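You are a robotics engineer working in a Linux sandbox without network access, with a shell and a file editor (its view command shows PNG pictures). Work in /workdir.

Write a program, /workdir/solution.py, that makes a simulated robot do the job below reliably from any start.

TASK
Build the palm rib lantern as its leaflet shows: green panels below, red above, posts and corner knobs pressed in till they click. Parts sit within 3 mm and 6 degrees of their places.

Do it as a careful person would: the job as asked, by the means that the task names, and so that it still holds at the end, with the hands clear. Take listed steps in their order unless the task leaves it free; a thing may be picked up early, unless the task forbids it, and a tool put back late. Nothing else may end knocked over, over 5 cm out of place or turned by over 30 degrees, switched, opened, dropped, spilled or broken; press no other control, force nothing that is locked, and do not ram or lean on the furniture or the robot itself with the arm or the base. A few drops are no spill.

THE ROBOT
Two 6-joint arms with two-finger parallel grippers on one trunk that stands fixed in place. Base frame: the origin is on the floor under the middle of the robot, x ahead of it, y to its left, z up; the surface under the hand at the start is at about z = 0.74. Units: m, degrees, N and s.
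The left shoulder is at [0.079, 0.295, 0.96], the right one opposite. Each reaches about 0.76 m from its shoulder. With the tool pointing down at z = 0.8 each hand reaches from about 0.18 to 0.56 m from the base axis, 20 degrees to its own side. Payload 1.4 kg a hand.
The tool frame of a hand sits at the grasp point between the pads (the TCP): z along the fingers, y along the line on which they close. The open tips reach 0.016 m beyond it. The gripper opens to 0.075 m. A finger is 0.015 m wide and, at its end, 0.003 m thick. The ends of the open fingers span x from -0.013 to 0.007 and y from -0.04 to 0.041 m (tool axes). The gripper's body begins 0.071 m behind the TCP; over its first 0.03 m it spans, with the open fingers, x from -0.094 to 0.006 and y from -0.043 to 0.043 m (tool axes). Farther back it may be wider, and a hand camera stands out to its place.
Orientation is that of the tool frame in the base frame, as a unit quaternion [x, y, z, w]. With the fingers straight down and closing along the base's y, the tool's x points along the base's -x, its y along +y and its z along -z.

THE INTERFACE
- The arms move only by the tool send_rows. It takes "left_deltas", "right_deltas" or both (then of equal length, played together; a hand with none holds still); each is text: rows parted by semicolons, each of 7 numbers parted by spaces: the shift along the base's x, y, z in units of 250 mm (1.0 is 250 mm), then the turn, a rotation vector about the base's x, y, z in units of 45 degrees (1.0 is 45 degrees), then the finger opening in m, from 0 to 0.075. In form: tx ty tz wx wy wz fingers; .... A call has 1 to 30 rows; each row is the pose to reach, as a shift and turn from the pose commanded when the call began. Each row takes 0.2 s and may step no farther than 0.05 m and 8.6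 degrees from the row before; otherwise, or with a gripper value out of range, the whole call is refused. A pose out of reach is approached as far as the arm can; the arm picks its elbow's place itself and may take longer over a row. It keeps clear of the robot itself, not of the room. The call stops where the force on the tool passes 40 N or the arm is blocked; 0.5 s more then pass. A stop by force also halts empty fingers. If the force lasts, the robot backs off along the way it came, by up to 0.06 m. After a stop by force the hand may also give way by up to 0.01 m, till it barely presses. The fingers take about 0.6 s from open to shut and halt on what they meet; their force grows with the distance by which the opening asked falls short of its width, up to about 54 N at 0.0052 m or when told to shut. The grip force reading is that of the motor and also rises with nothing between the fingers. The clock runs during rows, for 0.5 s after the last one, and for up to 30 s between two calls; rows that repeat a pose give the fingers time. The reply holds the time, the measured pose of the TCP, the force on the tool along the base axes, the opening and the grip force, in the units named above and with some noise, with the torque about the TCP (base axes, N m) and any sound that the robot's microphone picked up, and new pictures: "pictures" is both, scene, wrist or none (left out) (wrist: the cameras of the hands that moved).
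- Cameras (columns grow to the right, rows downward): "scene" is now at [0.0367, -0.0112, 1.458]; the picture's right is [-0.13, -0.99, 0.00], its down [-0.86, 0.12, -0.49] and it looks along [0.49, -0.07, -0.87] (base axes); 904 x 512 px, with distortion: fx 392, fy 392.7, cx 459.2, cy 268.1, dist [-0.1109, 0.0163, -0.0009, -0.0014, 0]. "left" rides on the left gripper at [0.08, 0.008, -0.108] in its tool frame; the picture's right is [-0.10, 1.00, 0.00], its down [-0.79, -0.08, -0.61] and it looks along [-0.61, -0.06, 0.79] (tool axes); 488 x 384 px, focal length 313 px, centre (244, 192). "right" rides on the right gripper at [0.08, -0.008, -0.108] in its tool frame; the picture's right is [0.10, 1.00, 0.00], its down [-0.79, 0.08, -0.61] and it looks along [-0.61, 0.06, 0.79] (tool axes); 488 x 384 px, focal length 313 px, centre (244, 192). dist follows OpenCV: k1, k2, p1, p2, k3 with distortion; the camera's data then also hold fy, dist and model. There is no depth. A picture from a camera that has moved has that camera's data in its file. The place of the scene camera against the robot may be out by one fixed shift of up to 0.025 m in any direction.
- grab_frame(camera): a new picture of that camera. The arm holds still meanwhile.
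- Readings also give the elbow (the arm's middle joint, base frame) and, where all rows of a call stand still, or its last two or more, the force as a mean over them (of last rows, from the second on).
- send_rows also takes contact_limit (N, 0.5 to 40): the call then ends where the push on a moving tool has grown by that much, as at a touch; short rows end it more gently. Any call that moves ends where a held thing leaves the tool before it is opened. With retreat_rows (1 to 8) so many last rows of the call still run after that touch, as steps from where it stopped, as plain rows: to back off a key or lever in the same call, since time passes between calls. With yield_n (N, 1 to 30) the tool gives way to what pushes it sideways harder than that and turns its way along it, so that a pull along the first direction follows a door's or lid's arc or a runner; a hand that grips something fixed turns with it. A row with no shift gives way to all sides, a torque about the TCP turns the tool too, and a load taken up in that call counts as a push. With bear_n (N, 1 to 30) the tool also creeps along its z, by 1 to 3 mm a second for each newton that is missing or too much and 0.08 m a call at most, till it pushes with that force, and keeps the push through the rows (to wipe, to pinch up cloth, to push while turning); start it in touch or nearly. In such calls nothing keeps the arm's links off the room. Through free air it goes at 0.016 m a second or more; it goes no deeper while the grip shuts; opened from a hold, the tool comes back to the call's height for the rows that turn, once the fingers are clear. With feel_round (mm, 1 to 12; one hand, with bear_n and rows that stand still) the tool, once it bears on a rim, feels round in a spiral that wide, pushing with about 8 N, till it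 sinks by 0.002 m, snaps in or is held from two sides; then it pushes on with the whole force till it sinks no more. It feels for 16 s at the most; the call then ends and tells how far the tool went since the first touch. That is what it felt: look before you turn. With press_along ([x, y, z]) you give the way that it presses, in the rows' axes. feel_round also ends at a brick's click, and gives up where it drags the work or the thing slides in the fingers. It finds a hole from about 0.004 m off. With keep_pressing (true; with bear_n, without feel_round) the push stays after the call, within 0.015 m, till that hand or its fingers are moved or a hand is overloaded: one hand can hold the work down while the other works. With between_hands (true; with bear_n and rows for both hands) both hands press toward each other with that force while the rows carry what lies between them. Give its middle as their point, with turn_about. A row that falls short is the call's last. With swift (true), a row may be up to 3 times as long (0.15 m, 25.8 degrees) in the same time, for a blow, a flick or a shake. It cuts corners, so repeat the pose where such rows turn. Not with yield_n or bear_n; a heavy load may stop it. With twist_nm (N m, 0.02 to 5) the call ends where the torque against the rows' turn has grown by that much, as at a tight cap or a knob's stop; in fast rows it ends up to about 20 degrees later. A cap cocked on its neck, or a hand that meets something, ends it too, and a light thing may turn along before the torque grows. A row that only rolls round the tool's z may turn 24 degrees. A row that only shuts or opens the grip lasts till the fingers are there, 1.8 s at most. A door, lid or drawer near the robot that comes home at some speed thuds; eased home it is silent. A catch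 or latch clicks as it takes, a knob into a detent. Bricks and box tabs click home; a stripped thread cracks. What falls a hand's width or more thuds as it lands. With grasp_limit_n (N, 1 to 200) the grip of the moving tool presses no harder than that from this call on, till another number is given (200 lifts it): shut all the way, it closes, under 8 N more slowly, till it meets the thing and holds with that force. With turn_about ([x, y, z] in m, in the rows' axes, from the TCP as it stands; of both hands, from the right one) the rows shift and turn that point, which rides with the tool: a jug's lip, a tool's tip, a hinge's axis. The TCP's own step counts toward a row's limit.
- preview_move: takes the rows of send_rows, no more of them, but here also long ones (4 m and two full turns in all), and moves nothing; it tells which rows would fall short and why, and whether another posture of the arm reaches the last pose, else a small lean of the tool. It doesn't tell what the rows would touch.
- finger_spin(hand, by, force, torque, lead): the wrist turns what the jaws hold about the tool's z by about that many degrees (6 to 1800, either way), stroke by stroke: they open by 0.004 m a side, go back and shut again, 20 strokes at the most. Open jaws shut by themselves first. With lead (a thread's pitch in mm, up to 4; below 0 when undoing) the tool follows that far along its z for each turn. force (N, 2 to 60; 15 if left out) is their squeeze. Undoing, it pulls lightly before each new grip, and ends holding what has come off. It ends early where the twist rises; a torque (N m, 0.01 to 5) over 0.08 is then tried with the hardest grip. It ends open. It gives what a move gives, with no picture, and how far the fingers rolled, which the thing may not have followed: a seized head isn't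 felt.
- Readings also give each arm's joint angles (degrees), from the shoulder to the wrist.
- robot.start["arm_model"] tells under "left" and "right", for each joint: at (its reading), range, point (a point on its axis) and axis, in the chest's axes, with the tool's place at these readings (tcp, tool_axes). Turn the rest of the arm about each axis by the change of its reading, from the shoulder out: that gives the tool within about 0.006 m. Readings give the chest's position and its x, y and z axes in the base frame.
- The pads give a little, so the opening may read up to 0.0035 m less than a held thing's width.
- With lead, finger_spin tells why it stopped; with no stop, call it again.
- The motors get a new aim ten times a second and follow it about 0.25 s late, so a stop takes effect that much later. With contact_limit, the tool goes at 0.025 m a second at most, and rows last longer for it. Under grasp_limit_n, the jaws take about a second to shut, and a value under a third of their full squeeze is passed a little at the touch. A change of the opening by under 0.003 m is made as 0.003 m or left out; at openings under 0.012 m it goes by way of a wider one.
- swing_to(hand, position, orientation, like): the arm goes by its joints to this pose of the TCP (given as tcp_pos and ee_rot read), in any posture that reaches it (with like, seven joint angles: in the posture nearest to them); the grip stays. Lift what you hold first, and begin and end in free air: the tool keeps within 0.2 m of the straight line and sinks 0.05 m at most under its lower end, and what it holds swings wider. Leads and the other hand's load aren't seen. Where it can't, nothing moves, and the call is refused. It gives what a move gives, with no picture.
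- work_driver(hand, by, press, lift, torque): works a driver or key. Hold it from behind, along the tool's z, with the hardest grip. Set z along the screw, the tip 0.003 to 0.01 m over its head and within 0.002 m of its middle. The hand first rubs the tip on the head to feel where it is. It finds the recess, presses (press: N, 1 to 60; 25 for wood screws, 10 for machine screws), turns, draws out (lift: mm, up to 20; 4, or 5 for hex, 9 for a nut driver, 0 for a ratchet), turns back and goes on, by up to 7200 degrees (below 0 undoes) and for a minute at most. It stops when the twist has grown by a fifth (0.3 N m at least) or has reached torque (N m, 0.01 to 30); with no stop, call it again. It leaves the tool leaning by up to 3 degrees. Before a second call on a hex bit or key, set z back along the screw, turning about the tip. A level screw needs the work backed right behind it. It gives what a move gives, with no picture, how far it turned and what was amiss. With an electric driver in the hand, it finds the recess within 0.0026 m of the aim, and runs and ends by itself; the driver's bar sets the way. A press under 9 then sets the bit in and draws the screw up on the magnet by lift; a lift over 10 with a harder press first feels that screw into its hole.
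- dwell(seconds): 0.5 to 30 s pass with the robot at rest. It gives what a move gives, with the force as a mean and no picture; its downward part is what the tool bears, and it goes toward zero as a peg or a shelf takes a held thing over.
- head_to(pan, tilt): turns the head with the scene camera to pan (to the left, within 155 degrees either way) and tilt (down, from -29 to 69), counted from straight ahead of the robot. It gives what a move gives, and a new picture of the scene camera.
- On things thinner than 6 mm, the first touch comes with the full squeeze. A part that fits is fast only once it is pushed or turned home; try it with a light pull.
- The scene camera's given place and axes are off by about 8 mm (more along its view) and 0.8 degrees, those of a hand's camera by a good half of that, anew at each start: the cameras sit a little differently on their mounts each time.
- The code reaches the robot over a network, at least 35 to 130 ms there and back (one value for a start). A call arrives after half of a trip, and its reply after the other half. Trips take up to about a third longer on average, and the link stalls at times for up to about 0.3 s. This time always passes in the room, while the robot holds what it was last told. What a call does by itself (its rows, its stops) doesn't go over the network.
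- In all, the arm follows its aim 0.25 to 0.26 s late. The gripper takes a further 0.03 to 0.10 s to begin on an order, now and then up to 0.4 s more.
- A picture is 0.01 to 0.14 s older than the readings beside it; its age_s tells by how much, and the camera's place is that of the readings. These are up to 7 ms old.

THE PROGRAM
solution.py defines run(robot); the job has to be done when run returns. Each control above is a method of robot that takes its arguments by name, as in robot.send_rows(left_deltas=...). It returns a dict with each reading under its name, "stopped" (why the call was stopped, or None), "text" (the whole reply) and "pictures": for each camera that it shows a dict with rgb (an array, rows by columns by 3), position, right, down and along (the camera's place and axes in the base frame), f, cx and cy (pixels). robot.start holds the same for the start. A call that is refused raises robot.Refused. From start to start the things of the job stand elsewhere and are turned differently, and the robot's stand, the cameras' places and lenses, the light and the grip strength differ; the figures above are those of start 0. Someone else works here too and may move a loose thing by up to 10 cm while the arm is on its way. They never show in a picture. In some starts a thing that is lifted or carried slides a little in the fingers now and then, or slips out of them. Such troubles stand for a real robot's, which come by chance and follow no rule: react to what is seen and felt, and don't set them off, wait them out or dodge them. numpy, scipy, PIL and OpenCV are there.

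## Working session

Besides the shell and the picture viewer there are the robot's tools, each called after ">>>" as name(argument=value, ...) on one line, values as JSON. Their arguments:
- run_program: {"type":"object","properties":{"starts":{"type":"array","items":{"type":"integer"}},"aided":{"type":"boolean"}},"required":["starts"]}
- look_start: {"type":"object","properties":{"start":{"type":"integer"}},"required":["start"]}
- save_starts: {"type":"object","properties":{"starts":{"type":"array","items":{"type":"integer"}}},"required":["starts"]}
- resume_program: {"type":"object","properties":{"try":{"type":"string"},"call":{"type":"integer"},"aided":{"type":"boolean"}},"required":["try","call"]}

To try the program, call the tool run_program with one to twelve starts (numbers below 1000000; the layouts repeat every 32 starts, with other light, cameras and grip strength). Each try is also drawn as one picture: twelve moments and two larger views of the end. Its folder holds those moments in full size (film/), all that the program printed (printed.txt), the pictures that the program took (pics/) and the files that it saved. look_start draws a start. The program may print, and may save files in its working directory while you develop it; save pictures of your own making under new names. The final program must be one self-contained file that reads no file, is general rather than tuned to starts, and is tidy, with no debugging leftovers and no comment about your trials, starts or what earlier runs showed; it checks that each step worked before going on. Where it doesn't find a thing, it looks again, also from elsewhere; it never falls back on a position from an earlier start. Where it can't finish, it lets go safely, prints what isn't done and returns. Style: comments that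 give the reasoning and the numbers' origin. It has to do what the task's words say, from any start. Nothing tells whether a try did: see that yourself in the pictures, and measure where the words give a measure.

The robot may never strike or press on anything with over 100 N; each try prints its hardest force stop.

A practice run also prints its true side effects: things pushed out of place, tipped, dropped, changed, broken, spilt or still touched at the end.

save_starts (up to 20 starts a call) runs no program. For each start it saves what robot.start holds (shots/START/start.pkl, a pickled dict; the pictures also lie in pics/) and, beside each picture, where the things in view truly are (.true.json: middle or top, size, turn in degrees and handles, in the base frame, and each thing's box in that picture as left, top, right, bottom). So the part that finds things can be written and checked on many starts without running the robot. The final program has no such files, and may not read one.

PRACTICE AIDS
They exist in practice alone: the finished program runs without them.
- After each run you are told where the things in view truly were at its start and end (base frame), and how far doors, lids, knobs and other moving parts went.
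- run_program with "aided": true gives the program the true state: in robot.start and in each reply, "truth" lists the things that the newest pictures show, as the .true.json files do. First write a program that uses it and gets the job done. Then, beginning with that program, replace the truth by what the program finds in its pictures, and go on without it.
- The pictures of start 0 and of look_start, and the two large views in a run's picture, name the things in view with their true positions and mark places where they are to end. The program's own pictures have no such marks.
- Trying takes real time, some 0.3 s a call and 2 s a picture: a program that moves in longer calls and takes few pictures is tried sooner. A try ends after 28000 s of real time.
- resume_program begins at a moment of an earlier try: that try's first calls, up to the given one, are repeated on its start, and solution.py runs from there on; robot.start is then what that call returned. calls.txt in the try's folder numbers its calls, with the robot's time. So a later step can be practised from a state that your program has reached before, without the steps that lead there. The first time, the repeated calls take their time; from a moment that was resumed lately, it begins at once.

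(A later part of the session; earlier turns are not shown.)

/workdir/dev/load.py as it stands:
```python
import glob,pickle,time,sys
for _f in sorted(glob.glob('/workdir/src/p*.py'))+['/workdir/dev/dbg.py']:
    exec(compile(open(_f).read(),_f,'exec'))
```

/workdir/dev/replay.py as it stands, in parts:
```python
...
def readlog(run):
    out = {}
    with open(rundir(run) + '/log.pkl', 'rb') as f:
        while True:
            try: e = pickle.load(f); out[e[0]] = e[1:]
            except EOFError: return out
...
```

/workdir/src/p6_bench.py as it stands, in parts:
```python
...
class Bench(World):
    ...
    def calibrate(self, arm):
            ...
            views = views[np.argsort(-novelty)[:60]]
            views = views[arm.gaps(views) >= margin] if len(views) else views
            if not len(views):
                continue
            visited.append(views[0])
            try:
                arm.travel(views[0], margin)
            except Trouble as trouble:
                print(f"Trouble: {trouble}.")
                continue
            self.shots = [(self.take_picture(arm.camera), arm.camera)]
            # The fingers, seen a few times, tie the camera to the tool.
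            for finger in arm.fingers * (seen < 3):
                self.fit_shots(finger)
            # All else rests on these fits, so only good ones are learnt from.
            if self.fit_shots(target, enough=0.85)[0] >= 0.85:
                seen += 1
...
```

```bash
cd /workdir; for s in 9 13 17 22; do echo "=== $s"; grep -E "^==|Trouble|stopped|hangs|DROP|STEP|GIVING|Not done|built" runs/038_start$s/dev.txt | sed -E 's/ t=[0-9]+ real=[0-9]+ wait=[0-9]+ cpu=[0-9]+//; s/Trouble: //; s/hangs [0-9]+/hangs/' | grep -v "fingers stand 0" | awk '/DROP/{on=1} on{print} /STEP/{on=0}' | cut -c1-130 | uniq -c | sed -E 's/^ +1 //' | head -52; done
```

```text
=== 9
DROP candle [320.9 206.1 809.7] yaw 0.1 tilt 1.0
== #154 candle left cost 8.0 pitch 95 drop 0 from 247,226 to 294,385
== #173 candle left cost 7.4 pitch 90 drop 0 from 290,382 to 381,500
== #192 candle left cost 4.3 pitch 42 drop 0 from 378,499 to 349,17
      4 The candle hangs mm over its seat.
the candle does not go into its seat.
== #273 candle left cost 0.3 pitch 42 drop 0 from 349,19 to 300,360
the candle is not where it was.
== #288 candle left cost 0.0 pitch 10 drop 0 from 276,419 to 348,17
      3 the candle is not where it was.
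STEP FAILED candle no headway with the candle
DROP post [ 489.2 -126.8  882.5] yaw 32.8 tilt 6.2
== #436 post right cost 2.0 pitch 110 drop 0 from 326,-227 to 326,-227
== #459 post left cost 0.1 pitch 15 drop 0 from 388,-74 to 291,-40
      4 The post hangs mm over its seat.
the post does not go into its seat.
== #537 post left cost 0.1 pitch 16 drop 0 from 291,-41 to 292,-42
      4 The post hangs mm over its seat.
the post does not go into its seat.
== #609 post left cost 0.1 pitch 18 drop 0 from 293,-43 to 293,-45
      4 The post hangs mm over its seat.
the post does not go into its seat.
== #685 post left cost 0.1 pitch 19 drop 0 from 294,-47 to 294,-47
      4 The post hangs mm over its seat.
the post does not go into its seat.
== #762 post left cost 0.1 pitch 19 drop 0 from 294,-48 to 295,-49
The post hangs mm over its seat.
   #813 send_rows {'stopped': 'stopped in row 12 (left hand): the force on the tool passed its limit at 42 N (the readings are fro
== #825 post right cost 0.3 pitch 10 drop 0 from 295,-49 to 295,-49
the post is not where it was.
== #839 post right cost 0.3 pitch 10 drop 0 from 294,-50 to 294,-50
the post is not where it was.
== #876 post right cost 0.3 pitch 10 drop 0 from 294,-50 to 294,-50
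the post is not where it was.
== #885 post right cost 0.4 pitch 10 drop 0 from 289,-46 to 289,-46
the post is not where it was.
== #895 post right cost 0.3 pitch 15 drop 0 from 550,-285 to 289,-46
      4 The post hangs mm over its seat.
the post does not go into its seat.
== #998 post right cost 0.1 pitch 15 drop 0 from 285,-41 to 285,74
== #1021 post right cost 0.3 pitch 10 drop 0 from 283,-40 to 283,-40
the post is not where it was.
== #1031 post left cost 4.7 pitch 120 drop 0 from 238,174 to 238,174
      2 the post is not where it was.
the post is nowhere to be seen.
== #1111 post left cost 3.3 pitch 100 drop 0 from 289,-37 to 289,-37
the post is not where it was.
== #1123 post left cost 1.4 pitch 110 drop 0 from 268,198 to 268,198
the post is not where it was.
STEP FAILED post no headway with the post
DROP green panel [448.1 101.5 893.6] yaw 89.4 tilt 0.7
== #1156 green panel left cost 1.0 pitch 90 drop 0 from 420,78 to 420,78
=== 13
DROP candle [251.2 295.8 811. ] yaw -0.0 tilt 1.0
      5 no candle can be reached.
STEP FAILED candle no headway with the candle
DROP post [ 417.8 -127.7  978.6] yaw 30.2 tilt 18.5
no post can be reached.
the post is nowhere to be seen.
      3 no post can be reached.
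STEP FAILED post no headway with the post
DROP green panel [445.3 141.5 935.8] yaw -29.2 tilt 9.7
      5 no green panel can be reached.
STEP FAILED green panel no headway with the green panel
DROP knob [494.1 535.6 768.7] yaw 72.2 tilt 1.2
== #634 knob left cost 6.0 pitch 42 drop 6 from 502,532 to 260,540
== #656 knob left cost 0.1 pitch 10 drop 0 from 260,541 to 393,64
the fingers stand 27 mm apart, so do not hold the knob.
== #670 knob left cost 8.5 pitch 42 drop 0 from 257,546 to 393,64
      4 The knob hangs mm over its seat.
the knob does not go into its seat.
== #764 knob left cost 1.6 pitch 50 drop 0 from 394,63 to 395,63
      4 The knob hangs mm over its seat.
the knob does not go into its seat.
== #836 knob left cost 1.7 pitch 55 drop 0 from 394,61 to 396,61
      4 The knob hangs mm over its seat.
the knob does not go into its seat.
== #914 knob left cost 2.2 pitch 67 drop 0 from 395,60 to 396,61
The knob hangs mm over its seat.
row 1 steps farther than a row can; nothing moved.
STEP FAILED knob no headway with the knob
=== 17
DROP candle [323.4 410.3 807.4] yaw -0.2 tilt 4.4
the candle is nowhere to be seen.
== #188 candle right cost 8.0 pitch 70 drop 0 from 176,-68 to 394,-425
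      2 the candle is not where it was.
== #210 candle left cost 7.3 pitch 90 drop 0 from 229,489 to 321,500
the candle is not where it was.
the candle is nowhere to be seen.
STEP FAILED candle no headway with the candle
DROP post [ 424.1 -130.8  995.6] yaw 4.5 tilt 11.0
== #397 post left cost 0.4 pitch 80 drop 0 from 345,-132 to 345,-132
the post has been moved.
      4 no post can be reached.
STEP FAILED post no headway with the post
=== 22
DROP candle [226.1 185.8 787.8] yaw -0.0 tilt 0.6
the candle is not where it was.
      4 no candle can be reached.
STEP FAILED candle no headway with the candle
DROP post [ 423.9 -105.4  938.9] yaw 47.5 tilt 11.8
== #350 post left cost 3.5 pitch 90 drop 0 from 386,-96 to 386,-96
== #377 post right cost 0.1 pitch 15 drop 0 from 433,74 to 288,60
STEP OK post
DROP green panel [437.6 176.3 950. ] yaw 89.3 tilt 14.5
      3 the green panel is not where it was.
      2 no green panel can be reached.
STEP FAILED green panel no headway with the green panel
DROP knob [ 452.6 -132.5  884.1] yaw 3.6 tilt 4.6
== #625 knob right cost 7.8 pitch 42 drop 6 from 595,54 to 320,-219
== #653 knob right cost 0.1 pitch 15 drop 0 from 323,-236 to 406,-53
the knob is not where it was.
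== #692 knob right cost 0.1 pitch 15 drop 0 from 322,-236 to 406,-53
the knob is not where it was.
== #707 knob right cost 0.1 pitch 15 drop 0 from 322,-239 to 406,-53
the knob is not where it was.
== #725 knob right cost 0.1 pitch 15 drop 0 from 319,-235 to 406,-53
the knob is not where it was.
== #739 knob right cost 2.0 pitch 15 drop 0 from 531,-456 to 406,-53
the knob is not where it was.
STEP FAILED knob no headway with the knob
```

```bash
cd /workdir; cat > dev/tr.py <<'E'
# tr.py run word from to : the true places of things so named, whenever they change
exec(open('/workdir/dev/replay.py').read())
log=readlog(sys.argv[1]); seen={}
for n in sorted(log):
    if int(sys.argv[3])<=n<=int(sys.argv[4]):
        for t in log[n][2].get('truth',[]) if log[n][2].get('pictures') else []:
            if sys.argv[2] in t['name']:
                key=tuple(np.round(np.array(t['centre'])/.003).astype(int))
                if key not in seen:
                    seen[key]=1
                    if len(sys.argv)<6 or n>int(sys.argv[5]): print(n,t['name'],(np.array(t['centre'])*1e3).round(),{k:v for k,v in t.items() if k not in('name','centre','box','boxes','handles')})
E
python3 dev/tr.py 038_start0 green 380 510 395;  python3 dev/tr.py 038_start1 green 420 510 435; sed -n '/DROP green/,/STEP/p' runs/038_start1/dev.txt | cut -c1-150 | head -40
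```

```text
404 green woven panel [371. 192. 770.] {'size': [0.106, 0.006, 0.06], 'yaw': 159.0, 'tilt': 0, 'foot_top_z': [0.74, 0.8]}
435 green woven panel [371. 212. 756.] {'size': [0.106, 0.006, 0.06], 'yaw': 159.0, 'tilt': 62, 'foot_top_z': [0.739, 0.773]}
444 green woven panel [453. 114. 770.] {'size': [0.106, 0.006, 0.06], 'yaw': -89.0, 'tilt': 0, 'foot_top_z': [0.74, 0.8]}
505 green woven panel [442. 117. 743.] {'size': [0.106, 0.006, 0.06], 'yaw': -55.0, 'tilt': 90, 'foot_top_z': [0.74, 0.746]}
DROP green panel [452.6  89.5 899.7] yaw 90.9 tilt 1.2
   #442 send_rows {'heard': 'thud'}
   truth [('green woven panel', [0.385, 0.369, 0.776], [0.106, 0.006, 0.06]), ('green woven panel', [0.453, 0.114, 0.77], [0.106, 0.006, 0.06]), ('gre
Trouble: the fingers stand 0 mm apart, so do not hold the green panel.
  lost: ['green panel']
  look #449 left
== #449 t=1231 real=1216 wait=1062 cpu=93 green panel left cost 1.4 pitch 90 drop 0 from 401,119 to 401,119
  look #451 left | green panel [0.17, 0.24, 0.14, 0.24] False
Trouble: the green panel is not where it was.
  lost: ['green panel']
  look #459 left
  look #461 left
  look #464 left
  look #466 left
  look #468 left | green panel [0.11, None, 0.16, None] False
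Trouble: the green panel is not where it was.
  lost: ['green panel']
  look #476 left
  look #478 left | green panel [0.18, 0.31, 0.2, 0.32] False
Trouble: the green panel is not where it was.
  lost: ['green panel']
  look #486 left
  look #489 left
  look #491 left
  look #493 left
  look #495 left | green panel [0.2, 0.34, 0.19, 0.32] False
Trouble: the green panel is not where it was.
  lost: ['green panel']
  look #503 left
  look #505 left | green panel [0.14, 0.19, 0.13, 0.69] False
Trouble: the green panel is not where it was.
STEP FAILED green panel no headway with the green panel
```

```bash
cd /workdir; t() { echo "--- $*"; python3 dev/tr.py "$@" | sed -E "s/'size': \[[^]]*\], //; s/'foot_top_z'/z/" | head -${H:-8}; }; t 038_start7 green 430 483 446; t 038_start9 green 1100 1300 1140; t 038_start13 green 400 560 480;  t 038_start22 green 400 560 415; t 038_start3 knob 500 678 540; t 038_start7 knob 500 700 575; t 038_start13 knob 560 700 610; t 038_start22 knob 560 750 600; t 038_start7 battery 80 239 90;  t 038_start9 battery 100 330 130; t 038_start13 battery 100 330 130; t 038_start17 battery 100 330 120; t 038_start22 battery 100 330 120; t 038_start13 post 200 500 380; t 038_start17 post 250 430 380; t 038_start9 post 330 1130 420
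```

```text
--- 038_start7 green 430 483 446
458 green woven panel [483. 270. 776.] {'yaw': -90.0, 'tilt': 6, z: [0.746, 0.806]}
458 green woven panel [548. 177. 743.] {'yaw': 91.0, 'tilt': 90, z: [0.74, 0.746]}
--- 038_start9 green 1100 1300 1140
1144 green woven panel [444. 128. 761.] {'yaw': -91.0, 'tilt': 64, z: [0.739, 0.782]}
--- 038_start13 green 400 560 480
--- 038_start22 green 400 560 415
419 green woven panel [458. 173. 782.] {'yaw': -90.0, 'tilt': 52, z: [0.761, 0.803]}
419 green woven panel [433. 192. 776.] {'yaw': -90.0, 'tilt': 7, z: [0.746, 0.806]}
--- 038_start3 knob 500 678 540
670 corner knob [626.  37. 752.] {'yaw': 146.0, 'tilt': 0, z: [0.74, 0.765]}
--- 038_start7 knob 500 700 575
584 corner knob [ 449. -132.  750.] {'yaw': -73.0, 'tilt': 90, z: [0.738, 0.762]}
606 corner knob [ 556. -160.  773.] {'yaw': 110.0, 'tilt': 180, z: [0.761, 0.786]}
612 corner knob [ 556. -160.  753.] {'yaw': 110.0, 'tilt': 180, z: [0.74, 0.765]}
636 corner knob [409.  34. 939.] {'yaw': 145.0, 'tilt': 180, z: [0.926, 0.951]}
640 corner knob [408.  37. 925.] {'yaw': 145.0, 'tilt': 179, z: [0.912, 0.937]}
656 corner knob [408.  36. 935.] {'yaw': 145.0, 'tilt': 179, z: [0.922, 0.948]}
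659 corner knob [409.  39. 925.] {'yaw': 145.0, 'tilt': 179, z: [0.912, 0.937]}
673 corner knob [409.  36. 934.] {'yaw': 146.0, 'tilt': 178, z: [0.921, 0.947]}
--- 038_start13 knob 560 700 610
627 corner knob [510. 534. 752.] {'yaw': 136.0, 'tilt': 0, z: [0.74, 0.765]}
648 corner knob [277. 538. 770.] {'yaw': -161.0, 'tilt': 90, z: [0.755, 0.784]}
654 corner knob [278. 539. 750.] {'yaw': -160.0, 'tilt': 90, z: [0.738, 0.762]}
668 corner knob [276. 540. 750.] {'yaw': -158.0, 'tilt': 90, z: [0.738, 0.762]}
683 corner knob [412.  64. 929.] {'yaw': 99.0, 'tilt': 175, z: [0.916, 0.943]}
688 corner knob [410.  62. 922.] {'yaw': 98.0, 'tilt': 176, z: [0.909, 0.935]}
--- 038_start22 knob 560 750 600
--- 038_start7 battery 80 239 90
101 battery candle [ 247. -186.  758.] {'yaw': -63.0, 'tilt': 90, z: [0.733, 0.783]}
120 battery candle [ 475. -143.  771.] {'yaw': -93.0, 'tilt': 173, z: [0.737, 0.805]}
128 battery candle [ 504. -118.  758.] {'yaw': -47.0, 'tilt': 90, z: [0.733, 0.783]}
--- 038_start9 battery 100 330 130
147 battery candle [261. 224. 758.] {'yaw': 74.0, 'tilt': 90, z: [0.734, 0.782]}
165 battery candle [288. 395. 776.] {'yaw': -136.0, 'tilt': 90, z: [0.75, 0.801]}
171 battery candle [282. 392. 758.] {'yaw': -136.0, 'tilt': 90, z: [0.734, 0.782]}
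184 battery candle [369. 499. 777.] {'yaw': -90.0, 'tilt': 90, z: [0.753, 0.8]}
190 battery candle [366. 500. 758.] {'yaw': -90.0, 'tilt': 90, z: [0.734, 0.782]}
209 battery candle [348.  19. 811.] {'yaw': 73.0, 'tilt': 179, z: [0.78, 0.843]}
212 battery candle [348.  19. 794.] {'yaw': 72.0, 'tilt': 179, z: [0.763, 0.825]}
225 battery candle [349.  19. 805.] {'yaw': 72.0, 'tilt': 179, z: [0.774, 0.837]}
--- 038_start13 battery 100 330 130
198 battery candle [198. 300. 758.] {'yaw': 88.0, 'tilt': 90, z: [0.739, 0.777]}
--- 038_start17 battery 100 330 120
--- 038_start22 battery 100 330 120
150 battery candle [406. 244.  18.] {'yaw': -170.0, 'tilt': 90, z: [-0.007, 0.043]}
--- 038_start13 post 200 500 380
--- 038_start17 post 250 430 380
392 grooved post [ 303. -107.  749.] {'yaw': 128.0, 'tilt': 90, z: [0.74, 0.758]}
410 grooved post [496.  33. 970.] {'yaw': -84.0, 'tilt': 61, z: [0.92, 1.019]}
--- 038_start9 post 330 1130 420
537 grooved post [290. -42. 863.] {'yaw': -88.0, 'tilt': 180, z: [0.783, 0.943]}
545 grooved post [291. -43. 837.] {'yaw': -88.0, 'tilt': 180, z: [0.756, 0.917]}
560 grooved post [405.  76. 829.] {'yaw': 1.0, 'tilt': 0, z: [0.749, 0.909]}
564 grooved post [291. -44. 836.] {'yaw': -88.0, 'tilt': 180, z: [0.756, 0.916]}
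592 grooved post [292. -44. 863.] {'yaw': -87.0, 'tilt': 180, z: [0.783, 0.943]}
631 grooved post [291. -44. 862.] {'yaw': -87.0, 'tilt': 179, z: [0.782, 0.942]}
650 grooved post [409. -41. 829.] {'yaw': -88.0, 'tilt': 0, z: [0.749, 0.909]}
654 grooved post [291. -47. 838.] {'yaw': -87.0, 'tilt': 180, z: [0.758, 0.918]}
```

```bash
cd /workdir; ls; wc -c src/p*.py; cat src/p1*.py src/p2*.py
```

```text
__pycache__
dev
pics
runs
shots
solution.py
src
start0
  7129 src/p1_geometry.py
 14788 src/p2_parts.py
 15787 src/p3_vision.py
 14330 src/p4_world.py
 14637 src/p5_motion.py
 17935 src/p6_bench.py
 12213 src/p7_plans.py
 15463 src/p8_skills.py
 16634 src/p9_job.py
128916 total
"""Builds the palm rib lantern with two arms.

The arms' readings are off by degrees, while the parts fit to about a millimetre.  So the program
keeps a model of the kit and of the robot's own errors in one Kalman filter, and corrects both by
fitting the model's edges to every picture.  Grips and paths are searched against that model.
Each part is looked at before it is taken, in the hand, over its seat and after it is let go.

Poses are 4x4 matrices in the base frame; lengths are in metres and angles in degrees.
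"""
import functools
import itertools
import re
from types import SimpleNamespace

import cv2
import numpy as np
from scipy.spatial import ConvexHull
from scipy.spatial.transform import Rotation

MM = 0.001
X, Y, Z = np.eye(3)
TABLE = 0.74


class Trouble(Exception):
    """A step did not work; the message says what was seen or felt."""


# ------------------------------------------------------------------------------------ geometry

def shift(x=0.0, y=0.0, z=0.0):
    x, y, z = np.broadcast_arrays(x, y, z)
    pose = np.tile(np.eye(4), x.shape + (1, 1))
    pose[..., :3, 3] = np.stack([x, y, z], -1)
    return pose


def turn(axis, degrees):
    """Pose(s) turned about the coordinate axis 'x', 'y' or 'z'."""
    k = "xyz".index(axis)
    i, j = (k + 1) % 3, (k + 2) % 3
    angle = np.radians(degrees)
    pose = np.zeros(np.shape(angle) + (4, 4))
    pose[..., k, k] = pose[..., 3, 3] = 1
    pose[..., i, i] = pose[..., j, j] = np.cos(angle)
    pose[..., j, i] = np.sin(angle)
    pose[..., i, j] = -np.sin(angle)
    return pose


def inverse(pose):
    back = np.zeros_like(pose)
    back[..., :3, :3] = np.swapaxes(pose[..., :3, :3], -1, -2)
    back[..., :3, 3:] = -back[..., :3, :3] @ pose[..., :3, 3:]
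    back[..., 3, 3] = 1
    return back


def carry(pose, points):
    """Points (n, 3) taken into the frame in which the pose(s) are given."""
    return points @ np.swapaxes(pose[..., :3, :3], -1, -2) + pose[..., None, :3, 3]


def nudge(twist):
    """Pose(s) from a shift (m) and a rotation vector (rad)."""
    twist = np.asarray(twist, float)
    pose = shift(*np.moveaxis(twist[..., :3], -1, 0))
    pose[..., :3, :3] = Rotation.from_rotvec(twist[..., 3:]).as_matrix()
    return pose


def twist_of(pose):
    return np.concatenate([pose[..., :3, 3], Rotation.from_matrix(pose[..., :3, :3]).as_rotvec()], -1)


def adjoint(pose):
    """Takes a small twist from a pose's own axes into the axes in which the pose is given."""
    out = np.zeros((6, 6))
    out[:3, :3] = out[3:, 3:] = pose[:3, :3]
    out[:3, 3:] = np.cross(pose[:3, 3], pose[:3, :3].T).T
    return out


def spread(metres, degrees):
    """Six standard deviations of a pose; each half is one number or three."""
    return np.r_[np.ones(3) * metres, np.ones(3) * np.radians(degrees)]


def length(vectors):
    return np.sqrt(np.einsum("...i,...i", vectors, vectors))


def unit(vectors):
    return vectors / np.maximum(length(vectors), 1e-12)[..., None]


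def yaw_of(pose):
    return np.degrees(np.arctan2(pose[..., 1, 0], pose[..., 0, 0]))


def tilt_of(pose):
    return np.degrees(np.arccos(np.clip(pose[..., 2, 2], -1, 1)))


def pointing(yaw, pitch):
    """The tool's axes with the fingers down, then swung forward by pitch towards the heading yaw.

    The camera trails behind the fingers, and a larger pitch both lowers it and adds reach.
    """
    return turn("z", yaw) @ turn("y", 180 - np.asarray(pitch, float))


# ---------------------------------------------------------------------------------- kinematics
# Link lengths and joint ranges are those of robot.start["arm_model"]; the arms mirror each other.

SIDES = {"left": 1, "right": -1}
SHOULDER = np.array([0.06, 0.3, 0.96])
SHOULDER_OFFSET, UPPER_ARM, FOREARM, WRIST_LINK = 0.02, 0.264, np.array([-0.06, 0, 0.245]), 0.074
WRIST_TO_TCP = np.array([0.044, 0, 0.1662])
STRAIGHT_ELBOW = np.degrees(np.arctan2(-FOREARM[0], FOREARM[2]))
# The elbow's range is cut 10 degrees short of straight, where the arm loses control of its reach.
JOINT_RANGE = np.array([[-148, 173], [-88, 118], [STRAIGHT_ELBOW + 10, 175], [-88, 88], [2, 178], [-118, 118]])


def link_poses(sign, joints):
    """Poses of the six links, each at its joint, and of the tool; joints may be (..., 6)."""
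    q = np.moveaxis(np.asarray(joints, float), -1, 0)
    steps = [shift(*SHOULDER * [1, sign, 1]) @ turn("z", -sign * q[0]),
             shift(x=SHOULDER_OFFSET) @ turn("y", q[1]),
             shift(z=UPPER_ARM) @ turn("y", q[2]),
             shift(*FOREARM) @ turn("y", q[3]),
             shift(z=WRIST_LINK) @ turn("x", -sign * (q[4] - 90)),
             turn("z", -sign * q[5]),
             shift(*WRIST_TO_TCP)]
    return list(itertools.accumulate(steps, np.matmul))


def tool_pose(sign, joints):
    return link_poses(sign, joints)[-1]


def joint_twists(sign, joints):
    """(6, 6): column i is the tool's twist about the base origin for one radian of joint i."""
    links = link_poses(sign, joints)[:6]
    own_axes = [-sign * Z, Y, Y, Y, -sign * X, -sign * Z]
    axes = np.array([link[:3, :3] @ axis for link, axis in zip(links, own_axes)])
    return np.c_[np.cross([link[:3, 3] for link in links], axes), axes].T


def joints_for(sign, pose):
    """Elbow-up joint angles for the tool pose(s); NaN where the arm is too short."""
    wrist = pose[..., :3, 3] - pose[..., :3, :3] @ WRIST_TO_TCP - SHOULDER * [1, sign, 1]
    heading = np.degrees(np.arctan2(wrist[..., 1], wrist[..., 0]))
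    in_plane = turn("z", -heading) @ pose
    pitch = np.degrees(np.arctan2(in_plane[..., 0, 2], in_plane[..., 2, 2])) % 360
    lean = np.degrees(np.arcsin(np.clip(in_plane[..., 1, 2], -1, 1)))
    roll = yaw_of(turn("x", lean) @ turn("y", -pitch) @ in_plane)
    out = length(wrist[..., :2]) - SHOULDER_OFFSET - WRIST_LINK * np.sin(np.radians(pitch))
    up = wrist[..., 2] - WRIST_LINK * np.cos(np.radians(pitch))
    fore = length(FOREARM)
    cosine = (out ** 2 + up ** 2 - UPPER_ARM ** 2 - fore ** 2) / (2 * UPPER_ARM * fore)
    bend = np.arccos(np.where(np.abs(cosine) <= 1, cosine, np.nan))
    shoulder = np.degrees(np.arctan2(out, up) - np.arctan2(fore * np.sin(bend), UPPER_ARM + fore * np.cos(bend)))
    elbow = np.degrees(bend) + STRAIGHT_ELBOW
    return np.stack([-sign * heading, shoulder, elbow, pitch - shoulder - elbow, 90 + sign * lean, -sign * roll], -1)


def joint_room(joints):
    """Degrees left to the nearest end of a joint's range."""
    room = np.minimum(joints - JOINT_RANGE[:, 0], JOINT_RANGE[:, 1] - joints).min(-1)
    return np.nan_to_num(room, nan=-90.0)


def gravity_torques(sign, joints):
    """Rough load on each joint (N m).  Only its trend matters: the filter learns the sag per N m."""
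    links = link_poses(sign, joints)
    at = [link[:3, 3] for link in links]
    centres = [at[0], (at[1] + at[2]) / 2, (at[2] + at[3]) / 2, (at[3] + at[4]) / 2, at[4],
               carry(links[6], np.array([[-0.04, 0, -0.09]]))[0]]
    weights = np.outer([0, 12, 10, 4.5, 4, 7], -Z)
    carried = np.cumsum(np.c_[weights, np.cross(centres, weights)][::-1], 0)[::-1]
    return (carried * joint_twists(sign, joints).T).sum(1)


# -------------------------------------------------------------------------------------- shapes
# Sizes in this section are in millimetres, measured in close pictures of the kit and the hands.
# A part's origin is the middle of its underside, with z up.

BLUE, BROWN, PALE, GREEN, RED, LIGHT, DARK = range(7)
FAR = 0.06  # gaps wider than this are not measured
CORNERS = np.array([[1, 1], [-1, 1], [-1, -1], [1, -1]])


class Solid:
    """A convex piece of a thing.  Untraced pieces hide others but give no edges to fit."""

    def __init__(self, corners, colour, traced=True):
        corners = np.asarray(corners, float) * MM
        hull = ConvexHull(corners)
        self.planes, face = np.unique(hull.equations.round(7) + 0.0, axis=0, return_inverse=True)
        self.corners, self.colour, self.traced = corners, colour, traced
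        self.centre = (corners.min(0) + corners.max(0)) / 2
        self.radius = length(corners - self.centre).max()
        normals = self.planes[face.ravel(), :3]
        self.edges = [(*corners[np.delete(hull.simplices[i], k)], normals[i], normals[j])
                      for i, around in enumerate(hull.neighbors) for k, j in enumerate(around)
                      if traced and i < j and normals[i] @ normals[j] < 0.9999]

    def contains(self, points):
        return (points @ self.planes[:, :3].T + self.planes[:, 3]).max(1) < 0


def box(*ranges):
    return list(itertools.product(*ranges))


def ring(radius, z, x=0.0, y=0.0, sides=24):
    """A polygon with the area of the circle."""
    angle = (np.arange(sides) + 0.5) * 2 * np.pi / sides
    radius = radius * np.sqrt(2 * np.pi / sides / np.sin(2 * np.pi / sides))
    return np.c_[x + radius * np.cos(angle), y + radius * np.sin(angle), np.full(sides, z)]


def lathe(*profile, sides=24):
    return np.vstack([ring(radius, z, sides=sides) for radius, z in profile])


def squares(*profile):
    return np.vstack([ring(1, z, sides=4) * [0, 0, 1] + np.c_[CORNERS * half, np.zeros(4)] for half, z in profile])


def block(xs, ys, zs, rounding=0.0):
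    """A box to keep clear of, with its upright edges rounded: centre, half sizes and radius."""
    ends = np.array([xs, ys, zs], float)
    return np.r_[ends.mean(1), np.ptp(ends, axis=1) / 2, rounding] * MM


def pillar(radius, zs):
    return block((-radius, radius), (-radius, radius), zs, radius)


def beyond(a, b):
    """The signed distance to a corner, from the signed distances to its two sides."""
    return np.where(np.minimum(a, b) > 0, np.sqrt(a * a + b * b), np.maximum(a, b))


def skin(blocks, spacing):
    """Points spread over the surfaces of the blocks."""
    points = []
    for row in blocks:
        centre, half, rounding = row[:3], row[3:6], row[6]
        grid = np.array(box(*[np.linspace(-h, h, 2 + int(2 * h / spacing)) for h in half]))
        grid = grid[np.isclose(np.abs(grid), half).any(1)]
        core = np.clip(grid[:, :2], rounding - half[:2], half[:2] - rounding)
        rim = grid[:, :2] - core
        grid[:, :2] = core + unit(rim) * np.minimum(length(rim), rounding)[:, None]
        points.append(grid + centre)
    return np.vstack(points)


class Kind:
    """What a sort of thing looks like (solids, and rims of holes) and what room it takes (blocks).

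    turns is the number of turns about z that leave it looking the same; 0 for a round thing.
    """

    def __init__(self, name, solids, blocks=(), rims=(), turns=1, spacing=4.0):
        self.name, self.solids, self.turns, self.colour = name, solids, turns, solids[0].colour
        self.blocks = np.array(blocks).reshape(-1, 7)
        self.radius = max(length(solid.centre) + solid.radius for solid in solids)
        edges = [(*edge, solid) for solid in solids for edge in solid.edges]
        edges += [(a * MM, b * MM, Z, Z, None) for rim in rims for a, b in zip(rim, np.roll(rim, 1, 0))]
        rows = [np.zeros((0, 14))]
        for a, b, one, other, solid in edges:
            count = int(np.ceil(length(b - a) / (spacing * MM)))
            points = a + np.outer((np.arange(count) + 0.5) / count, b - a)
            # Where another piece carries one of the two faces on, the edge is only a seam.
            for piece in solids:
                for beside in (one - 0.2 * other, other - 0.2 * one):
                    if solid and piece is not solid:
                        points = points[~piece.contains(points + 0.3 * MM * (beside - 0.8 * (one + other) * (one @ other)))]
            crease = solid is None or one @ other < 0.6
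            fields = np.r_[(b - a) / count, one, other, (solid or self).colour, crease]
            rows.append(np.c_[points, np.tile(fields, (len(points), 1))])
        rows = np.vstack(rows)
        self.points, self.steps, self.one_face, self.other_face = np.split(rows[:, :12], 4, 1)
        self.colours, self.creases = rows[:, 12].astype(int), rows[:, 13] > 0

    def cloud(self):
        return skin(self.blocks, 9 * MM)

    def bounds(self):
        """The corners of a box round all the blocks."""
        centres, halves = self.blocks[:, :3], self.blocks[:, 3:6]
        return np.array(box(*zip((centres - halves).min(0), (centres + halves).max(0))))

    def gaps(self, pose, points):
        """Distance from each point to the blocks at this pose; negative inside, infinite far away."""
        gaps, near = np.full(len(points), np.inf), np.arange(len(points))
        for column, corners in zip(points.T, carry(pose, self.bounds).T):
            near = near[np.abs(column[near] - corners.mean()) < np.ptp(corners) / 2 + FAR]
            if not len(near):
                return gaps
        local = carry(inverse(pose), points[near]).T
        least = gaps[near]
        for row in self.blocks:
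            x, y, z = np.abs(local - row[:3, None]) - (row[3:6] - [row[6], row[6], 0])[:, None]
            least = np.minimum(least, beyond(beyond(x, y) - row[6], z))
        gaps[near] = least
        return gaps


CLOTH = 0.7  # what stands on the table is seen from this height on
POST_AT, BASE_TOP, RECESS_FLOOR, RECESS_RADIUS = 58, 24, 16, 23.4
TENON, POST_SHOULDER, POST_LENGTH = 15, 137, 160
PANEL_HALF, PANEL_HEIGHT = 53, 60
FRAME_TOP, FRAME_OPENING = 10, 39.7

BASE = Kind("base", [Solid(squares((75, CLOTH), (75, BASE_TOP)), BROWN)], [block((-75, 75), (-75, 75), (0, BASE_TOP))],
            [ring(RECESS_RADIUS, BASE_TOP)] + [squares((6.05, BASE_TOP)) + [*at, 0] for at in CORNERS * POST_AT],
            turns=4, spacing=5)

FRAME_BARS = [((-75, 75), (FRAME_OPENING, 75)), ((-75, 75), (-75, -FRAME_OPENING)),
              ((FRAME_OPENING, 75), (-FRAME_OPENING, FRAME_OPENING)),
              ((-75, -FRAME_OPENING), (-FRAME_OPENING, FRAME_OPENING))]
FRAME = Kind("top frame", [Solid(box(*bar, (0, FRAME_TOP)), BROWN) for bar in FRAME_BARS],
             [block(*bar, (0, FRAME_TOP)) for bar in FRAME_BARS],
             [ring(4.15, FRAME_TOP, *at, sides=12) for at in CORNERS * POST_AT], turns=4, spacing=5)

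# A post is a core with a rib on each corner.  The grooves between the ribs flare at the top.
RIB = np.array(box((3.5, 9), (3.5, 9), (TENON, POST_SHOULDER - 5)) + box((5.7, 9), (5.7, 9), (POST_SHOULDER,)))
POST = Kind("post", [Solid(RIB * [*signs, 1], PALE) for signs in CORNERS]
            + [Solid(squares((4, TENON), (4, POST_SHOULDER)), PALE, traced=False),
               Solid(squares((4.5, 0), (5.8, 2), (5.8, TENON)), PALE),
               Solid(lathe((3.8, POST_SHOULDER), (3.8, POST_LENGTH - 2.5), (1.8, POST_LENGTH), sides=12), PALE)],
            [block((-9, 9), (-9, 9), (TENON, POST_SHOULDER)), block((-6, 6), (-6, 6), (0, TENON)),
             pillar(3.8, (POST_SHOULDER, POST_LENGTH))], turns=4)


def panel_kind(name, colour):
    """Two stiles and two rails round a band of coloured weave; the length is along x."""
    bars = [((45, PANEL_HALF), (0, PANEL_HEIGHT)), ((-PANEL_HALF, -45), (0, PANEL_HEIGHT)),
            ((-45, 45), (0, 7)), ((-45, 45), (PANEL_HEIGHT - 7, PANEL_HEIGHT))]
    solids = [Solid(box(xs, (-3, 3), zs), PALE) for xs, zs in bars]
    solids.append(Solid(box((-45, 45), (-1.5, 1.5), (17, 43)), colour, traced=False))
    return Kind(name, solids, [block((-PANEL_HALF, PANEL_HALF), (-3, 3), (0, PANEL_HEIGHT))], turns=2)


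PANELS = {GREEN: panel_kind("green panel", GREEN), RED: panel_kind("red panel", RED)}

CUP_FLOOR = 4
CUP = Kind("cup", [Solid(lathe((22.3, 20.6), (22.3, 21.6)), LIGHT), Solid(lathe((22, 0), (22, 20.6)), BLUE, traced=False)],
           [pillar(22.5, (0, 22))], [ring(19.3, 21.6)], turns=0)
CANDLE = Kind("candle", [Solid(lathe((18, 0), (18, 42.2)), LIGHT),
                         Solid(lathe((2, 42.2), (3.5, 52), (0.5, 62), sides=6), PALE, traced=False)],
              [pillar(18, (0, 43)), pillar(4, (43, 62))], turns=0)
KNOB = Kind("knob", [Solid(lathe((10, 0), (10.3, 16.8), (8.4, 21), (4.4, 24), (1, 25), sides=20), BROWN)],
            [pillar(10.5, (0, 25))], turns=0)
ROOF_PLUG = 8
ROOF = Kind("roof", [Solid(squares((45, ROOF_PLUG), (45, 11.6), (6, 32.6)), PALE),
                     Solid(lathe((10.5, 31), (10.5, 48), (8.5, 50), sides=20), BROWN),
                     Solid(squares((38, 0), (38, ROOF_PLUG)), PALE, traced=False)],
            [block((-45, 45), (-45, 45), (0, 14)), block((-32, 32), (-32, 32), (14, 22)),
             block((-18, 18), (-18, 18), (22, 30)), pillar(10.5, (30, 50))], turns=4)

# How the parts that can fall over lie at the origin.
LYING = {kind: shift(z=radius * MM) @ turn(axis, 90) @ shift(z=-middle * MM) for kind, radius, axis, middle in
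         [(POST, 9, "y", 80), (KNOB, 10.3, "y", 12), (CANDLE, 18, "y", 21), (PANELS[GREEN], 3, "x", 30),
          (PANELS[RED], 3, "x", 30)]}

# The racks, and where the posts and the panels stand in them.
POST_RACK = Kind("post rack", [Solid(box((-30, 30), (-100, 100), (CLOTH, 24)), PALE)],
                 [block((-30, 30), (-100, 100), (0, 24))], turns=2, spacing=5)
POST_SLOTS = [shift(0, y * MM, 9 * MM) for y in (75, 25, -25, -75)]
PANEL_ROWS = (-75, -25, 25, 75)
RACK_PIECES = [((-100, 100), (-125, 125), (CLOTH, 6))] + [((x + a, x + b), (-125, 125), (6, 21))
                                                      for x in PANEL_ROWS for a, b in ((-12.2, -4.2), (4.2, 12.2))]
PANEL_RACK = Kind("panel rack", [Solid(box(*piece), PALE) for piece in RACK_PIECES],
                  [block((-100, 100), (-125, 125), (0, 22))], turns=2, spacing=8)
SLOT_DEPTH = 15 * MM  # in both racks
PANEL_SLOTS = [shift(x * MM, y * MM, 6 * MM) @ turn("z", 90) for x in PANEL_ROWS for y in (-64, 64)]


def obstacle(name, blocks):
    """Something that is only to be kept clear of."""
    return Kind(name, [Solid(box((0, 1), (0, 1), (-9, -8)), LIGHT, traced=False)], blocks)


# The robot's own deck with the head's mast and the arms' feet.  The deck also hides things near it.
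TRUNK = [block((-150, 90), (-90, 90), (850, 1600))] + [block((5, 115), (y - 55, y + 55), (850, 1020), 55) for y in (-300, 300)]
DECK = obstacle("deck", [block((-300, 169), (-450, 450), (790, 856))] + TRUNK)
DECK_FRONT = Kind("deck", [Solid(box((60, 173), (y, y + 130), (785, 858)), DARK, traced=False)
                           for y in range(-455, 455, 130)])  # in pieces, as the lens bends its long edge
# By preview_move, the robot stops a hand that it reads as 16 mm from these blocks.
KEEP_OUT, KEEP_OUT_GAP = obstacle("deck", [block((-300, 155), (-450, 450), (790, 850))] + TRUNK), 16 * MM
LANTERN = obstacle("lantern", [block((-75, 75), (-75, 75), (0, 181))])  # the room that it will take


def filled(holder, contents):
    """A rack or the base with its contents (kinds and poses) as one thing, to be found by that outline."""
    pieces = [Solid(carry(pose, solid.corners) / MM, solid.colour, solid.traced)
              for kind, pose in contents for solid in kind.solids]
    return Kind(holder.name, holder.solids + pieces, holder.blocks, turns=holder.turns, spacing=8) if pieces else holder


# A finger is a blade, here the one on the +y side with the hand shut.  Each section gives z, the x
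# of the far edge, and the y of the inner and the outer face; the edge next to the camera is straight.
FINGER_EDGE = 6.0
FINGER_SECTIONS = [(13.8, -6.3, 0, 2.8), (-12.8, -29.2, 0.75, 7.5), (-49.4, -62.4, 3.4, 22.8), (-61, -75, 4, 23.5)]
# Only the fingers' last 16 mm close flat on a thing; this is the middle of that patch.
GRIP_POINT = np.array([-1, 0, 8]) * MM


def finger_kind(side):
    cuts = [np.array(box((far, FINGER_EDGE), (inner, outer), (z,))) * [1, side, 1]
            for z, far, inner, outer in FINGER_SECTIONS]
    carriage = np.array(box((-94, 6), (-38, 24), (-70, -60))) * [1, side, 1]
    return Kind("finger", [Solid(np.vstack(cuts[:2]), DARK), Solid(np.vstack(cuts[1:3]), DARK),
                           Solid(np.vstack(cuts[2:]), DARK, traced=False), Solid(carriage, DARK, traced=False)],
                spacing=2)


FINGERS = {side: finger_kind(side) for side in (1, -1)}


@functools.lru_cache(64)
def hand_balls(sign, opening):
    """Balls (x, y, z, radius) in the tool frame that fill out the hand with its camera."""
    depths, far, inner, outer = np.array(FINGER_SECTIONS)[::-1].T
    finger = [(x, np.interp(z, depths, face), z)
              for z in np.r_[16, 12:-61:-6] for face in (inner, outer)  # the tips touch 16 mm out, as is stated
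              for x in np.linspace(np.interp(z, depths, far) - 1, 7, 3 + int(-np.interp(z, depths, far) / 9))]
    finger += box(np.linspace(-94, 6, 11), np.linspace(-38, 24, 7), [-60]) + box([-94, -85, -75], [4, 14, 24], [-52])
    finger = np.array(finger) * MM + Y * opening / 2
    points = np.vstack([finger, finger * [1, -1, 1], skin([block((-94, 6), (-52, 52), (-100, -70))], 0.02)])
    stalk = [(x, 8 * sign * (x + 20) / 100, -125 + 0.17 * (x + 20), 7) for x in range(-20, 70, 10)]
    balls = [(80, 8 * sign, -108, 21), (-44, 0, -115, 33), (-44, 0, -145, 33), (-85, 0, -105, 20)] + stalk
    return np.vstack([np.c_[points, np.zeros(len(points))], np.array(balls) * MM])


def link_balls(sign, joints):
    """Balls (..., n, 4) along the forearm, round the wrist and its motor, and roughly over the hand."""
    links = link_poses(sign, joints)
    local = [(2, np.outer(np.linspace(0, 1, 7), FOREARM), 0.048),
             (3, np.array([[0, 0, 0.04], [0, 0, WRIST_LINK], [-0.055, 0, WRIST_LINK]]), 0.042),
             (6, np.array([[-0.044, 0, -0.13], [-0.044, 0.03, -0.07], [-0.044, -0.03, -0.07], [-0.01, 0, -0.02],
                           [0.06, 0, -0.11]]), 0.05)]
    centres = np.concatenate([carry(links[index], points) for index, points, _ in local], -2)
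    radii = np.concatenate([np.full(len(points), radius) for _, points, radius in local])
    return np.concatenate([centres, np.broadcast_to(radii[:, None], centres.shape[:-1] + (1,))], -1)
```

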